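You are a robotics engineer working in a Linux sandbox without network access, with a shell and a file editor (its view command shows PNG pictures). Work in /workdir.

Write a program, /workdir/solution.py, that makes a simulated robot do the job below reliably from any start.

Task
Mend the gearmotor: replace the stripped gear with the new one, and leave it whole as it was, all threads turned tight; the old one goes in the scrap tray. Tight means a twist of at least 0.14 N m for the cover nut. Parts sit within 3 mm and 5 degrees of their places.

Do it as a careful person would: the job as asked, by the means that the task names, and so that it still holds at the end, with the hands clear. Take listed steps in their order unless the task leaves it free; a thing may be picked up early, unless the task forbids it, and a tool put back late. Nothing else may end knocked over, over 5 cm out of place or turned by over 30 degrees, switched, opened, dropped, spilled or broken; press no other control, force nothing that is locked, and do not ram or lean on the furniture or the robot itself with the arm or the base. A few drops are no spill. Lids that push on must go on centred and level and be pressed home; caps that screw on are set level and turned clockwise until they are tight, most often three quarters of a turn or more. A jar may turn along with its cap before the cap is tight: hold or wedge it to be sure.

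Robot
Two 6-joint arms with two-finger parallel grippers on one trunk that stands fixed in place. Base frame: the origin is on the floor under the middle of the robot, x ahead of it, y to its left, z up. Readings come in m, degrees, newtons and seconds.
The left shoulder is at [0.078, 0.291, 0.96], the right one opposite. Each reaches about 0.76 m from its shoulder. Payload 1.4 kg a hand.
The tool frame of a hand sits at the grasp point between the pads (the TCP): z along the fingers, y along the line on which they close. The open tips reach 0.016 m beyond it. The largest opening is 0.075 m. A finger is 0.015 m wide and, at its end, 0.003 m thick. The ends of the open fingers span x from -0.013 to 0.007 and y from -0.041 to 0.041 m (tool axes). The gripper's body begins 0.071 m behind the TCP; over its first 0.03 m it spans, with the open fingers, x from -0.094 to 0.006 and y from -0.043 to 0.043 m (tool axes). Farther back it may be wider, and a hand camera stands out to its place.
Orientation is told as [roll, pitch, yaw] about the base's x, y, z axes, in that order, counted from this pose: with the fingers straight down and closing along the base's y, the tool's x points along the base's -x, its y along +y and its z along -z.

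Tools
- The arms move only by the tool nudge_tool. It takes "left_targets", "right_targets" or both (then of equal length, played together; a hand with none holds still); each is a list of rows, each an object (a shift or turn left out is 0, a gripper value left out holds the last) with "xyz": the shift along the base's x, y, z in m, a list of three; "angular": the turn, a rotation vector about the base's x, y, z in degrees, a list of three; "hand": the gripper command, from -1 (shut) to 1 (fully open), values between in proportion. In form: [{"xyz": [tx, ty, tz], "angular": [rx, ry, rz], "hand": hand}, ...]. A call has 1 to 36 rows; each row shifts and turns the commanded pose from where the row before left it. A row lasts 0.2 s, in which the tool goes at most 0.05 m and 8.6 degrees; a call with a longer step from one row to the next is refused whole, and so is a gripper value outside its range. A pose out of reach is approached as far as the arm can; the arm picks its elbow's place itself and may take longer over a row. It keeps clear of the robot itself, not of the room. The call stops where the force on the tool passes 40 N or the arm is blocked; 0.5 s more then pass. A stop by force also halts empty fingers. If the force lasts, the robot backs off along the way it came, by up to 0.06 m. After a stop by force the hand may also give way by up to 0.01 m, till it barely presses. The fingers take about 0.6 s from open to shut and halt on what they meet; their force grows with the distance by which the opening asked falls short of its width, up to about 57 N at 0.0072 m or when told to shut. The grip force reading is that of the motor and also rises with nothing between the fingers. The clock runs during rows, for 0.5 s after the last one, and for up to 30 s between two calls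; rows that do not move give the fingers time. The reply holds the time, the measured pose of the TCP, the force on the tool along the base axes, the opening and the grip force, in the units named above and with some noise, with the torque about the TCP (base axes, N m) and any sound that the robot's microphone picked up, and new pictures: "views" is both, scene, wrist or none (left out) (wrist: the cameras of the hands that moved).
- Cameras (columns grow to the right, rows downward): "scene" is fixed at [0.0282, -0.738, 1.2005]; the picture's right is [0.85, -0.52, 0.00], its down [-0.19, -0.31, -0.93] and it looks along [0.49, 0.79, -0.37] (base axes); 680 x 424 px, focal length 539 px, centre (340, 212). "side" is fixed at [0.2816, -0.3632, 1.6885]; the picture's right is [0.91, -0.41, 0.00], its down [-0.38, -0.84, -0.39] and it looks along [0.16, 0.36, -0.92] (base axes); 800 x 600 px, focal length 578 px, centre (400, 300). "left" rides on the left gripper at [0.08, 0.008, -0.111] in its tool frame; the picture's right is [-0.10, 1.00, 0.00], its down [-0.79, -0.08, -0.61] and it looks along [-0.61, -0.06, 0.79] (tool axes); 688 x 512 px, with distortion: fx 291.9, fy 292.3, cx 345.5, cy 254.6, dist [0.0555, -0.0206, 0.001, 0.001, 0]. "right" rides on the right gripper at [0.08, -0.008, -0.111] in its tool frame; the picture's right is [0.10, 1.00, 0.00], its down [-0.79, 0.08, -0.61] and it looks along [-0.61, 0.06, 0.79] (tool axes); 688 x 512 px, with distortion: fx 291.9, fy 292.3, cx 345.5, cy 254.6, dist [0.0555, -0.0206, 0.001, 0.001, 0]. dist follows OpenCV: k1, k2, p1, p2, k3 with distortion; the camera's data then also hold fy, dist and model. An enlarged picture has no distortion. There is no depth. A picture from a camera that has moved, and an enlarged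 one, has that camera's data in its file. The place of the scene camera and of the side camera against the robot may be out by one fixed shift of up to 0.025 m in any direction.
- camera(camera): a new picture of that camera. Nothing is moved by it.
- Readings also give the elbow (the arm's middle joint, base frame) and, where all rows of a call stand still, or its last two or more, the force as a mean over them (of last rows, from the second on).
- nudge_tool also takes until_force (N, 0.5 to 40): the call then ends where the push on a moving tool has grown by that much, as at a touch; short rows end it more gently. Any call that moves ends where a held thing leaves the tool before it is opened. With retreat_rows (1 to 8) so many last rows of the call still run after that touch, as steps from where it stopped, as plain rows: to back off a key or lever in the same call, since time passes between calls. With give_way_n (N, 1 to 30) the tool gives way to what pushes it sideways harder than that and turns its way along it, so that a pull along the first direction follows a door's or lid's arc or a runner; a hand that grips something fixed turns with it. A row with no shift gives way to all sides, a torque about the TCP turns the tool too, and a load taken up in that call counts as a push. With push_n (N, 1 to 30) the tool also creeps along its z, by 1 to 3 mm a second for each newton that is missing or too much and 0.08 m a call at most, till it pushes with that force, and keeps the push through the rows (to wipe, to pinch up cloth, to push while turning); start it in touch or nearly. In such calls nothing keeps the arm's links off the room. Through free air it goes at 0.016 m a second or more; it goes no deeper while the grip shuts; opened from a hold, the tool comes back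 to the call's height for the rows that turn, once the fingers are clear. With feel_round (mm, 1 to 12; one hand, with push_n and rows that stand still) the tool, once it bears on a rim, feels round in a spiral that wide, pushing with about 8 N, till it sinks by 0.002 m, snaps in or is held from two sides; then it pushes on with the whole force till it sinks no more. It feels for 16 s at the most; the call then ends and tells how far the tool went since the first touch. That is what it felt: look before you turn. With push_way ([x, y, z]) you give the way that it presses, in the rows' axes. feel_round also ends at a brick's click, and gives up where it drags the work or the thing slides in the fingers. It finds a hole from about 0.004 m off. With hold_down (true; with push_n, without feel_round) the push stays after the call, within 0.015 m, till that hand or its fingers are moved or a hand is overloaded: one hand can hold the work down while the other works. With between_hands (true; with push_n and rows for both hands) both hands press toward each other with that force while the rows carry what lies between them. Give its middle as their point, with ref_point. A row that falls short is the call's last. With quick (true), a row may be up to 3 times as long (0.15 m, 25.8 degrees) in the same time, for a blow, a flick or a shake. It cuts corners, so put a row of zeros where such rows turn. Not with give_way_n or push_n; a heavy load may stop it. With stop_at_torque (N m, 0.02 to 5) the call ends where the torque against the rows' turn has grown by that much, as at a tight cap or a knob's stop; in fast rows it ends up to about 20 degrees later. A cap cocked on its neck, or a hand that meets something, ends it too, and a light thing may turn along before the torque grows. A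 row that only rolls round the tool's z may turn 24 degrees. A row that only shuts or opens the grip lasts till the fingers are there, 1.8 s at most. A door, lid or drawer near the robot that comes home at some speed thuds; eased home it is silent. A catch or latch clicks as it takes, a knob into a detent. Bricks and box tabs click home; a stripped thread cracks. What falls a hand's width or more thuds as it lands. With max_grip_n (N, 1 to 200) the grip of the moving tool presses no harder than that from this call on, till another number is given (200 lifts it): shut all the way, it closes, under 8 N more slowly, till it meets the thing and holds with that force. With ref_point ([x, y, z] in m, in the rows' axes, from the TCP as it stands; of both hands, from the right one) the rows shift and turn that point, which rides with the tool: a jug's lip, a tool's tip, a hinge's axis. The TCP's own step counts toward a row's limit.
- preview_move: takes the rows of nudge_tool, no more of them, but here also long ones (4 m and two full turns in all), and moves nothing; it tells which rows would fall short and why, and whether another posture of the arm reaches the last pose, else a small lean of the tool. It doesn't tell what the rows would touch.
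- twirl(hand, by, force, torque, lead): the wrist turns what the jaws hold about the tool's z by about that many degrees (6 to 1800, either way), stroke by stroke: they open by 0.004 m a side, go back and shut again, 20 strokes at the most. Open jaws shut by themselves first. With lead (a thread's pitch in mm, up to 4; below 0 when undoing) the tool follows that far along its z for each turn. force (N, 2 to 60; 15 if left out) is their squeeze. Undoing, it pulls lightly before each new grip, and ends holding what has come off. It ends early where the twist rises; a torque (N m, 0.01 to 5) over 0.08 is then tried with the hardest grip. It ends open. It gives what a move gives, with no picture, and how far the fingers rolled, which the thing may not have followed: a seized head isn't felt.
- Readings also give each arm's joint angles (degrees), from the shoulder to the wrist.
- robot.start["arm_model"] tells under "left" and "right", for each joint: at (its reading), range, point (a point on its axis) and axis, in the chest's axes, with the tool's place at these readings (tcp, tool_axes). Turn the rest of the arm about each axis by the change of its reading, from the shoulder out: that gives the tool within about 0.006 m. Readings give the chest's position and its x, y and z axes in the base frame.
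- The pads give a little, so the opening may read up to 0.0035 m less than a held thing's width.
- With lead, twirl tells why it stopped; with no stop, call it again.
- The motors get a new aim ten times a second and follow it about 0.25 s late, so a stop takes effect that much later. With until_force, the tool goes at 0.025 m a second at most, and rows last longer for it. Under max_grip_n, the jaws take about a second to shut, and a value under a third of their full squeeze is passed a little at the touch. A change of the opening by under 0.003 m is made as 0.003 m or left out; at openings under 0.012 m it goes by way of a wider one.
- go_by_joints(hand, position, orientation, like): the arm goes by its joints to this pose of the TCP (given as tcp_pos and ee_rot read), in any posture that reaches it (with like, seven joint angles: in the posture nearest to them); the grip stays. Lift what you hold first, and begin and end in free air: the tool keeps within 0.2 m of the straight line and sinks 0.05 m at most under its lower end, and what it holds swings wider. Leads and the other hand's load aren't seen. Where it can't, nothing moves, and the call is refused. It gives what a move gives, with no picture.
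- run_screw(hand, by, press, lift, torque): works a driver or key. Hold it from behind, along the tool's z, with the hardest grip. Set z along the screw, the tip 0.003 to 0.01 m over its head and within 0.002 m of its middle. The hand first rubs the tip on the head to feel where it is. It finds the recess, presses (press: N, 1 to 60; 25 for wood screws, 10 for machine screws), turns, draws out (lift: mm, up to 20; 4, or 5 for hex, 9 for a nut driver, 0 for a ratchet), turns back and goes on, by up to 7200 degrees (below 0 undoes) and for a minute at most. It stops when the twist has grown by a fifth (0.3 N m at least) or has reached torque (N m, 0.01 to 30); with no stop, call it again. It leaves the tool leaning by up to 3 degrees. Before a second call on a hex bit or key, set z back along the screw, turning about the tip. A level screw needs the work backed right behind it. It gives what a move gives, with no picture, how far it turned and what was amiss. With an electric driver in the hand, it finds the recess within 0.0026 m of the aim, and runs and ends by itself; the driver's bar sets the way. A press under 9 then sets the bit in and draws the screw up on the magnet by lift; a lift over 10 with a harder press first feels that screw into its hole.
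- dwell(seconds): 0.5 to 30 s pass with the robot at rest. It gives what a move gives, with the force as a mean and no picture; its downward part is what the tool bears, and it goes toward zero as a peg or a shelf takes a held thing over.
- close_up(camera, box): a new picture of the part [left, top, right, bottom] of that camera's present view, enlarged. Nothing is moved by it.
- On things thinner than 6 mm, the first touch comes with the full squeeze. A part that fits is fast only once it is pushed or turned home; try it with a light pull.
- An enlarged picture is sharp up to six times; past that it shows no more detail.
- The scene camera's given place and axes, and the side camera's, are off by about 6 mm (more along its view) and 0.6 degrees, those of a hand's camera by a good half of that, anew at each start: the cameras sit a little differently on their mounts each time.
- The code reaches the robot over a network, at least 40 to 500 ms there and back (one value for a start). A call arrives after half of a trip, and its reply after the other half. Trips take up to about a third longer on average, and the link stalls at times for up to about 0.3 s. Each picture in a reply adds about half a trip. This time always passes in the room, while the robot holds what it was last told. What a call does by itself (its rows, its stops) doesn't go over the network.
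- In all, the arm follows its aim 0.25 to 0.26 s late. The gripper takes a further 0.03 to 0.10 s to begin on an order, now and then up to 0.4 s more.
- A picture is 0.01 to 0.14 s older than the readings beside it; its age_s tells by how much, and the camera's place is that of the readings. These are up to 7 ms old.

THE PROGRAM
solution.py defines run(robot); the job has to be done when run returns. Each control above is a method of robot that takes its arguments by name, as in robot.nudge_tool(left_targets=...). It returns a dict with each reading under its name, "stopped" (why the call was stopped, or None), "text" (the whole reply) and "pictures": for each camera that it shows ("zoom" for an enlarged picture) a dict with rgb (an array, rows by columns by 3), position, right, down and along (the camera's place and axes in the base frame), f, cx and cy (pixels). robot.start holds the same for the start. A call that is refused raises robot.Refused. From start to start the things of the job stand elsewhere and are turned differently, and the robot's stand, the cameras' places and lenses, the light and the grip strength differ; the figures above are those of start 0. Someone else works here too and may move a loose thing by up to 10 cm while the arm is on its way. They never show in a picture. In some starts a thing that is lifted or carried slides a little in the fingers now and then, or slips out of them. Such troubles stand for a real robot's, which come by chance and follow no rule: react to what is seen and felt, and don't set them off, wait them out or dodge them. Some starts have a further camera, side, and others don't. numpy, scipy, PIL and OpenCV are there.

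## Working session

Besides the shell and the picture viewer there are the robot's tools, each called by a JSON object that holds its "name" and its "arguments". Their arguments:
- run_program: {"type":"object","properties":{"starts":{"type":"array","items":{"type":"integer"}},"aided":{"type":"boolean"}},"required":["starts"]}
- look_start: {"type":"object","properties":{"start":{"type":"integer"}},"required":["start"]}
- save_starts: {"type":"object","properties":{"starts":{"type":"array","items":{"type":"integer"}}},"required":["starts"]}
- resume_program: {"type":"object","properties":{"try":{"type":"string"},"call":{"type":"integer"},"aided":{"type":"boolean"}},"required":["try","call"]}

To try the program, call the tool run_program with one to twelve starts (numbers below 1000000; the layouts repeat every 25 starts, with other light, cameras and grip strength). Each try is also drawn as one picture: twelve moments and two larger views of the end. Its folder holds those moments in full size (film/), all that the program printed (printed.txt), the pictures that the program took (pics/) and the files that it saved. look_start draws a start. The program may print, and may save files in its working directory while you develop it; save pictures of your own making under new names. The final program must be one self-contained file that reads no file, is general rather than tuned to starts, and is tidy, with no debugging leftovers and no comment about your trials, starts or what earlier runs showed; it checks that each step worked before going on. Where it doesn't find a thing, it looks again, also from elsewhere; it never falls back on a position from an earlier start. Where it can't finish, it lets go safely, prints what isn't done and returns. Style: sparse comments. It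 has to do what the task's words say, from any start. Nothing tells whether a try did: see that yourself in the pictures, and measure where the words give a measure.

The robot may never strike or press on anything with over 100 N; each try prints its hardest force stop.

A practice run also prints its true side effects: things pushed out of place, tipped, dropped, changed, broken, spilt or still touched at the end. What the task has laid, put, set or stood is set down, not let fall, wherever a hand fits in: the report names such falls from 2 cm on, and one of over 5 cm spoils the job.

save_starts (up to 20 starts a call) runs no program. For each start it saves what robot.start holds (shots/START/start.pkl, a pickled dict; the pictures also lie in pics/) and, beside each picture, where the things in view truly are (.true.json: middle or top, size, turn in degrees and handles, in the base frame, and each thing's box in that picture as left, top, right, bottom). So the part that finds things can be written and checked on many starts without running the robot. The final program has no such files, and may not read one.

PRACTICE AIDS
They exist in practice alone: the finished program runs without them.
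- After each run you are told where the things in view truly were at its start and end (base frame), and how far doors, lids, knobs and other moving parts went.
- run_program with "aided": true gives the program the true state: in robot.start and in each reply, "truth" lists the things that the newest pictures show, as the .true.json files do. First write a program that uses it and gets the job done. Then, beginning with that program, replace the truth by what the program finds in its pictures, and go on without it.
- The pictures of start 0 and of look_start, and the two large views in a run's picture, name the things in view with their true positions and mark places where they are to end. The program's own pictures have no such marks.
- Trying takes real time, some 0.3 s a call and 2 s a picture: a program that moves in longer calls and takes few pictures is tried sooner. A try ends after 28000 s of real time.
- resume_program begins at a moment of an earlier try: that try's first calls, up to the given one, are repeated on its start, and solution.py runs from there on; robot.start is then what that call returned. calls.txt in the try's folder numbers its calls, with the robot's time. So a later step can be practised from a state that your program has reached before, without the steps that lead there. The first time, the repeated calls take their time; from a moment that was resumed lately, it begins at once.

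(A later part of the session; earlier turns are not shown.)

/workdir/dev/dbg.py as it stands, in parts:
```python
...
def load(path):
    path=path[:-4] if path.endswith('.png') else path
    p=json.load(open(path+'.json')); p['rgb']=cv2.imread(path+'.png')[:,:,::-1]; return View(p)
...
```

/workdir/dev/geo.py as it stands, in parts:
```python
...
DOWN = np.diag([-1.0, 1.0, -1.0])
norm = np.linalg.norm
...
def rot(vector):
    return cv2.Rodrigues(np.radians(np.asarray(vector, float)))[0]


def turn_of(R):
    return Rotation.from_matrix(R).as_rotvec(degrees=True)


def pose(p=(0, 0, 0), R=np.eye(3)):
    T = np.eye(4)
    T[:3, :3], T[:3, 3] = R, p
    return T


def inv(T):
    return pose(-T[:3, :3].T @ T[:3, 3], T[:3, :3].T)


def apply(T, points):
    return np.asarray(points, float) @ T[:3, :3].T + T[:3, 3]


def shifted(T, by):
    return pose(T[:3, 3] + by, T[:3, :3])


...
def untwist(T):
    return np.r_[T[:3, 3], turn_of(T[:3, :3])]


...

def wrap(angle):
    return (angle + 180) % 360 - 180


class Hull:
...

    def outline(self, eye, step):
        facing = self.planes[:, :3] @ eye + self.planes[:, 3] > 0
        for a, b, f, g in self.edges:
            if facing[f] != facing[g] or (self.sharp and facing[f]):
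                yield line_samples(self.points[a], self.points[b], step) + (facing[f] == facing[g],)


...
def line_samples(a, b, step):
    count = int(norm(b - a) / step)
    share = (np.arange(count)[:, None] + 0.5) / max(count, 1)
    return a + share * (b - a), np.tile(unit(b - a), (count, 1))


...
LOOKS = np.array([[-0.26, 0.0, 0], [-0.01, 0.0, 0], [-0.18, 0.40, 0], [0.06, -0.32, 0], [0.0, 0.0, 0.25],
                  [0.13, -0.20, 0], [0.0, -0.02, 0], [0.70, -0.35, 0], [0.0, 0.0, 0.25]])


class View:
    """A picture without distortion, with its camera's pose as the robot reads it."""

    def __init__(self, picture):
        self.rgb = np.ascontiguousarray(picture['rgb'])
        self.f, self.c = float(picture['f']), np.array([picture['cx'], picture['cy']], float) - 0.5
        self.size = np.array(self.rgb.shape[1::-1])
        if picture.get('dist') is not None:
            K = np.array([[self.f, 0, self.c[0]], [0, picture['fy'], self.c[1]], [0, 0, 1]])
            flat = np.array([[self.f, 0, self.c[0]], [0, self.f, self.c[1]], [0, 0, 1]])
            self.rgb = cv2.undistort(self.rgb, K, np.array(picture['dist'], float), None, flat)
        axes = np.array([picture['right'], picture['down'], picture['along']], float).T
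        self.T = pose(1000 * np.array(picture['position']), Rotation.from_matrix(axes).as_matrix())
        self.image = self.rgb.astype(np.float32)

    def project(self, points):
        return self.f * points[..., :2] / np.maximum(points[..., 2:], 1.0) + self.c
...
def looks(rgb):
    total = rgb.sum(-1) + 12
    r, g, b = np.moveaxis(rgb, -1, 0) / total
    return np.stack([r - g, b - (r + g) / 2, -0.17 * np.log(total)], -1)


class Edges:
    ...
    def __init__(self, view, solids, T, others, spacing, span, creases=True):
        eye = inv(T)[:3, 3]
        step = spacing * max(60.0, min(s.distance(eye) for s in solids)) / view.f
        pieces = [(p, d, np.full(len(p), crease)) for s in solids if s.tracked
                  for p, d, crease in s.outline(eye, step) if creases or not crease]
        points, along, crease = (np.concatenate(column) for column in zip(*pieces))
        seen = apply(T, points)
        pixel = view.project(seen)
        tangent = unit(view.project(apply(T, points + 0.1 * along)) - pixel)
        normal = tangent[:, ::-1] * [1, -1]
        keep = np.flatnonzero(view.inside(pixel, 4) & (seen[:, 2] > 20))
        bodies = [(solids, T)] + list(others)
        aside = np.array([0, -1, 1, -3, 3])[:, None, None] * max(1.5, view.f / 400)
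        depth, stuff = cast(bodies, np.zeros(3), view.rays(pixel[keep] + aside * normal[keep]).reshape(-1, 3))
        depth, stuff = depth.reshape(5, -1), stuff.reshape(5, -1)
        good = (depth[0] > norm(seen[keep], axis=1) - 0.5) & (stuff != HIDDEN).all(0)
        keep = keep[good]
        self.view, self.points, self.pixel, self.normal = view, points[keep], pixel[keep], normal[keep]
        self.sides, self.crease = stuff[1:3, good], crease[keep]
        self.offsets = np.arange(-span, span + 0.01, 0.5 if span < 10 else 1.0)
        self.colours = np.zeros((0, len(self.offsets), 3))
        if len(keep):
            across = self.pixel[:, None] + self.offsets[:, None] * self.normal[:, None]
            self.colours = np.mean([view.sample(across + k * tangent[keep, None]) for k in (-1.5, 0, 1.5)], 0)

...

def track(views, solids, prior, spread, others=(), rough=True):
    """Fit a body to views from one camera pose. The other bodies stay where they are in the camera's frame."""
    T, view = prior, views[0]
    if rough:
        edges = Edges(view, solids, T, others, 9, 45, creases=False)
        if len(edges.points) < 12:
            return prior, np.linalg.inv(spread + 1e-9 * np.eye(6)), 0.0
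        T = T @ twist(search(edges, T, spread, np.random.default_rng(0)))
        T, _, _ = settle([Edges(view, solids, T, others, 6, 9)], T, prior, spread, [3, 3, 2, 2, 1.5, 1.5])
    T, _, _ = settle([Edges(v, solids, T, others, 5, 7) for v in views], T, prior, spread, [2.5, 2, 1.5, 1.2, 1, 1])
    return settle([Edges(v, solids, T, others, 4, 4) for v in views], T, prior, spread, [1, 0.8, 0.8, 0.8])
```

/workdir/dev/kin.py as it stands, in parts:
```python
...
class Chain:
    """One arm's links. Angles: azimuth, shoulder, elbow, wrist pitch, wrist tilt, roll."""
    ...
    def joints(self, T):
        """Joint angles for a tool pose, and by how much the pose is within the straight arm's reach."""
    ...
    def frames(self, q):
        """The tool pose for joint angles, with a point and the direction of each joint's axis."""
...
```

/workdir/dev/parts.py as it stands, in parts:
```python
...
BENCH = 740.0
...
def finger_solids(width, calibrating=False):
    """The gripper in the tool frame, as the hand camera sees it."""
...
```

```bash
cd /workdir/dev; mkdir -p old; cp geo.py arm.py parts.py old/
python3 - <<'EOF'
import re
s=open('geo.py').read()
s=s.replace('''    def __init__(self, picture):
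        self.rgb = np.ascontiguousarray(picture['rgb'])''','''    def __init__(self, picture, gain=1.0):
        self.rgb = np.ascontiguousarray(picture['rgb'])''')
s=s.replace('''        self.image = self.rgb.astype(np.float32)

    def project''','''        self.gain, self.image = gain, (self.rgb * gain).astype(np.float32)

    def balance(self):
        """Even out brightness and colour cast by the green mat, if enough of it shows."""
        mat = self.mat()
        if mat.mean() > 0.08:
            gain = MAT_COLOUR / np.median(self.image[mat], 0)
            self.gain, self.image = self.gain * gain, (self.image * gain).astype(np.float32)

    def mat(self):
        tint = looks(cv2.blur(self.image, (3, 3)))
        return (tint[..., 0] < -0.115) & (np.abs(tint[..., 1]) < 0.1)

    def project''')
s=s.replace('''

class View:''','''MAT_COLOUR = np.array([47.0, 100.0, 77.0])


class View:''').replace("[0.0, 0.0, 0.25]])\nMAT_COLOUR","[0.0, 0.0, 0.25]])\nMAT_COLOUR")
s=s.replace("bodies = [(solids, T)] + list(others)","bodies = [(solids, T)] + others(T)")
s=s.replace('''def track(views, solids, prior, spread, others=(), rough=True):
    """Fit a body to views from one camera pose. The other bodies stay where they are in the camera's frame."""''','''def track(views, solids, prior, spread, others=lambda T: [], rough=True):
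    """Fit a body to views from one camera pose. Given its pose, others() lists the bodies round it."""''')
s=s.replace('''    def outline(self, eye, step):
        facing =''','''    def rim(self):
        ends = self.points[self.edges[:, :2]]
        return np.vstack([self.points] + [line_samples(a, b, 4.0)[0] for a, b in ends])

    def outline(self, eye, step):
        facing =''')
s=s.replace('''    def outline(self, eye, step):
        o = eye[:2] - self.xy
        count''','''    def rim(self):
        a = np.linspace(0, 2 * np.pi, int(2 * self.radius) + 4, endpoint=False)
        return np.c_[self.xy + self.radius * np.c_[np.cos(a), np.sin(a)], np.full(len(a), self.high)]

    def outline(self, eye, step):
        o = eye[:2] - self.xy
        count''')
s=s.replace('''def wrap(angle):''','''def on_level(eye, rays, height):
    """Where rays of a camera meet a level plane."""
    rays = rays @ eye[:3, :3].T
    return eye[:3, 3] + rays * (height - eye[2, 3]) / np.minimum(rays[..., 2:], -0.05)


def yaw_of(direction):
    return np.degrees(np.arctan2(direction[1], direction[0]))


def wrap(angle):''')
open('geo.py','w').write(s)
EOF
cat > arm.py <<'EOF'
from parts import *
# ---------------------------------------------------------------- the arms

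TIP = np.array([-1.0, 0.0, 16.0])


class Trouble(Exception):
    """A step could not be done."""


def hand_turn(heading, pitch):
    """The hand with its camera looking along the heading, and its fingers leaning that way by the pitch."""
    return rot(Z * heading) @ rot(-Y * pitch) @ DOWN


def hand_at(tips, heading, pitch):
    R = hand_turn(heading, pitch)
    return pose(tips - R @ TIP, R)


class Arm:
    """An arm with its camera. It learns, from views of the motor, how far its readings are from the truth."""

    # Joint offsets, base shift, turn of the camera on the hand, and the play in the joints.
    DOUBT = np.r_[4.0, [2.5] * 5, 30.0, 30.0, 6.0, [0.5] * 3, 0.15, 0.25, 0.25, 0.4, 0.3, 0.3]

    def __init__(self, robot, side):
        self.robot, self.side, self.chain = robot, side, Chain(robot.start, side)
        self.note(robot.start)
        self.command = self.reading.copy()
        self.whole = View(robot.start['pictures'][side])
        self.whole.balance()
        self.camera = inv(self.reading) @ self.whole.T
        self.error, self.doubt, self.fixed_at = np.zeros(18), np.diag(self.DOUBT ** 2), self.q
        self.lag = np.array([[-0.15, -0.4, -0.8, 0.1, -0.2, -0.2], [0.15, 0.5, 0.0, 0.7, 0.2, 0.2]])
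        self.anchored, self.held, self.hold = False, None, None

    def note(self, reply):
        R = Rotation.from_euler('xyz', reply[self.side + '_ee_rot'], degrees=True).as_matrix()
        self.reading = pose(1000 * np.array(reply[self.side + '_tcp_pos']), R @ DOWN)
        self.q = self.chain.joints(self.reading)[0]
        self.width = 1000 * reply[self.side + '_width']
        self.force = np.array(reply[self.side + '_contact_force'])
        self.torque = np.array(reply[self.side + '_torque'])
        self.reply = reply

    def truth(self, q, error=None):
        e = self.error if error is None else error
        return shifted(self.chain.frames(q + e[:6] + e[12:])[0], e[6:9]) @ pose(R=rot(e[9:12]))

    def joints_for(self, T):
        e = self.error
        q, spare = self.chain.joints(shifted(T @ pose(R=rot(-e[9:12])), -e[6:9]))
        return q - e[:6] - e[12:]

    def slack(self, T):
        """Roughly how many degrees the pose is clear of the arm's limits."""
        e, limits = self.error, self.chain.limits
        q, spare = self.chain.joints(shifted(T @ pose(R=rot(-e[9:12])), -e[6:9]))
        q = q - e[:6] - e[12:]
        return min((q - limits[:, 0]).min(), (limits[:, 1] - q).min(), spare)

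    @property
    def tool(self):
        return self.truth(self.q)

    @property
    def tips(self):
        return apply(self.tool, TIP)

    def eye(self, view=None):
        return self.truth(self.q if view is None else view.q) @ self.camera

    def rates(self, q, frame):
        """How a twist of a seen thing, in its own frame, follows from the arm's errors."""
        def seen(e):
            return inv(self.truth(q, e)) @ frame
        back = inv(seen(self.error))
        return np.array([untwist(back @ seen(self.error + 0.01 * e)) for e in np.eye(18)]).T / 0.01

    def spread(self, view, frame):
        """The covariance of a known frame's pose in the view. The play changes as the joints travel."""
        keep = np.r_[np.ones(12), np.full(6, 0.9 * np.exp(-norm(view.q - self.fixed_at) / 60))]
        self.doubt = self.doubt * np.outer(keep, keep) + np.diag((1 - keep ** 2) * self.DOUBT ** 2)
        self.fixed_at = view.q
        rates = self.rates(view.q, frame)
        return rates @ self.doubt @ rates.T + np.diag([0.3] * 3 + [0.1] * 3) ** 2

    def learn(self, view, frame, seen, info):
        """Correct the arm's errors, given the pose in the camera of a thing whose frame is known."""
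        noise = np.linalg.inv(info) + np.diag([0.03] * 3 + [0.02] * 3) ** 2
        before = self.error.copy()
        for _ in range(3):
            rates = self.rates(view.q, frame)
            gain = self.doubt @ rates.T @ np.linalg.inv(rates @ self.doubt @ rates.T + noise)
            miss = untwist(inv(inv(self.eye(view)) @ frame) @ seen)
            self.error = before + gain @ (miss + rates @ (self.error - before))
        self.doubt, self.anchored = self.doubt - gain @ rates @ self.doubt, True

    # Moving

    def follow(self, steps, rest=1, **options):
        """One row for each step: a true pose, an opening, or both. The commands lead the joints by their friction."""
        rows, q, longest = [], self.q, 3 if options.get('quick') else 1
        lead = np.clip(self.chain.joints(self.command)[0] - q, *self.lag)
        for step in steps:
            T, opening = step if isinstance(step, tuple) else (step, None) if np.ndim(step) else (None, step)
            row = {} if opening is None else {'hand': float(np.clip(opening / 37.5 - 1, -1, 1))}
            if T is None:
                rows.append(row)
                continue
            goal = self.joints_for(T)
            way = np.clip((goal - q) / 0.08, -1, 1)
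            lead, q = lead + np.abs(way) * (np.where(way > 0, self.lag[1], self.lag[0]) - lead), goal
            T = self.chain.frames(q + lead)[0]
            shift, turn = (T[:3, 3] - self.command[:3, 3]) / 1000, turn_of(T[:3, :3] @ self.command[:3, :3].T)
            parts = int(max(norm(shift) / 0.049, norm(turn) / 8.55) / longest) + 1
            rows += [dict(row, xyz=(shift / parts).tolist(), angular=(turn / parts).tolist()) for _ in range(parts)]
            self.command = T
        rows += [{} for _ in range(rest)]
        for first in range(0, len(rows), 36):
            self.note(self.robot.nudge_tool(**{self.side + '_targets': rows[first:first + 36]}, **options))
            if self.reply['stopped']:
                break
        astray = norm(self.command[:3, 3] - self.reading[:3, 3]) > 25
        if self.reply['stopped'] or astray:
            print('   follow:', self.reply['stopped'], astray, [l for l in self.reply['text'].split('\n') if not l.startswith(('left_', 'right_', 'chest'))])
            self.command = self.reading.copy()
            return False
        return True

    def line(self, start, goal, speed):
        shift, turn = goal[:3, 3] - start[:3, 3], turn_of(goal[:3, :3] @ start[:3, :3].T)
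        count = int(max(norm(shift) / (0.2 * speed), norm(turn) / 6)) + 1
        return [pose(start[:3, 3] + shift * s, rot(turn * s) @ start[:3, :3]) for s in np.arange(1, count + 1) / count]

    def sweep(self, start, goal, speed):
        """A path by the joints that keeps the height between that of both ends."""
        q0, q1 = self.joints_for(start), self.joints_for(goal)
        count = int(max(norm(goal[:3, 3] - start[:3, 3]) / (0.2 * speed), np.abs(q1 - q0).max() / 7)) + 1
        steps = []
        for s in np.arange(1, count + 1) / count:
            s = 0.7 * s + 0.15 * (1 - np.cos(np.pi * s))
            steps.append(self.truth(q0 + s * (q1 - q0)))
            steps[-1][2, 3] = start[2, 3] + s * (goal[2, 3] - start[2, 3])
        return steps

    def go(self, T, speed=60.0, **options):
        return self.follow(self.line(self.tool, T, speed), **options)

    def learn_friction(self, before, goal):
        moved, lag = self.q - before, self.chain.joints(self.command)[0] - self.q
        for j in np.flatnonzero(np.abs(goal - before) > 0.08):
            end, way = int(goal[j] > before[j]), np.sign(goal[j] - before[j])
            if moved[j] * way > 0.05:
                self.lag[end, j] += 0.5 * np.clip(lag[j] - self.lag[end, j], -0.6, 0.6)
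            else:
                self.lag[end, j] += 0.1 * way
        self.lag.sort(0)

    def miss(self, T):
        return apply(T, TIP) - self.tips

    def place(self, T, within=0.7, speed=50.0, tries=6):
        """Move until the fingertips are at the pose."""
        for _ in range(tries):
            if norm(self.miss(T) * [1, 1, 0.6]) < within and norm(turn_of(T[:3, :3] @ self.tool[:3, :3].T)) < 1.0:
                return True
            before = self.q
            if not self.go(T, speed, rest=0):
                return False
            if norm(self.force) < 4:
                self.learn_friction(before, self.joints_for(T))
        return norm(self.miss(T)) < 3 * within

    def may_reach(self, T):
        """Ask the robot whether the pose is clear of its own body."""
        rows, last = [], self.command
        for goal in (shifted(T, Z * max(0.0, BENCH + 150 - T[2, 3])), T):
            goal = self.chain.frames(self.joints_for(goal))[0]
            rows.append({'xyz': ((goal - last)[:3, 3] / 1000).tolist(), 'angular': turn_of(goal[:3, :3] @ last[:3, :3].T).tolist()})
            last = goal
        text = self.robot.preview_move(**{self.side + '_targets': rows})['text']
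        return 'would meet' not in text or '2' not in text.split('(')[0]

    # Seeing

    def look(self, centre=None, zoom=1.0):
        """A view from the hand, enlarged round a point of the room if one is given."""
        if centre is None:
            view = self.whole = View(self.robot.camera(camera=self.side)['pictures'][self.side], self.whole.gain)
            view.balance()
        else:
            half = self.whole.size / zoom / 2
            middle = np.clip(self.whole.project(apply(inv(self.eye()), centre)), half, self.whole.size - half)
            box = [int(round(x)) for x in np.r_[middle - half, middle + half]]
            view = View(self.robot.close_up(camera=self.side, box=box)['pictures']['zoom'], self.whole.gain)
        view.q, view.width = self.q, self.width
        return view

    def in_view(self, view):
        """The hand and its load as bodies in the camera's frame."""
        bodies = [(finger_solids(view.width), inv(self.camera))]
        return bodies + ([(self.held.solids, inv(self.camera) @ self.hold)] if self.held else [])

    def calibrate(self, views):
        """Find the open fingertips in enlarged views, and with them the camera's true place on the hand."""
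        solids, prior, spread = finger_solids(views[0].width, True), inv(self.camera), np.diag([4.0] * 3 + [0.01] * 3) ** 2
        fits = [track([view], solids, prior, spread) for view in views]
        T, _, best = max(fits, key=lambda fit: fit[2])
        clear = [view for view, fit in zip(views, fits) if fit[2] > best - 0.08]
        self.camera = inv(track(clear, solids, T, spread, rough=False)[0])
        return best > 0.7
EOF
cat > t_find.py <<'EOF'
from arm import *
import pickle,json,time
np.set_printoptions(suppress=True,linewidth=200,precision=2)
ims=[]
for s in [0,6,9,16,18,23]:
    d=pickle.load(open(f'/workdir/runs/008_start{s}/survey.pkl','rb'))
    for k in (1,5):
        v=View(d['shots'][k]['pic']); v.balance(); L=looks(cv2.blur(v.image,(3,3)))
        blue=(L[...,1]>0.16)&(L[...,0]<-0.02); brass=(L[...,1]<-0.17)&(np.abs(L[...,0]-0.07)<0.16)
        im=np.clip(v.image,0,255).astype(np.uint8); im[blue]=(0,255,255); im[brass]=(255,0,255); im[v.mat()]//=3
        ims.append(im[:380,:,::-1])
cv2.imwrite('/tmp/m.png',np.vstack([np.hstack(ims[i:i+3]) for i in range(0,12,3)]))
EOF
python3 t_find.py
```

```text
(no output)
```

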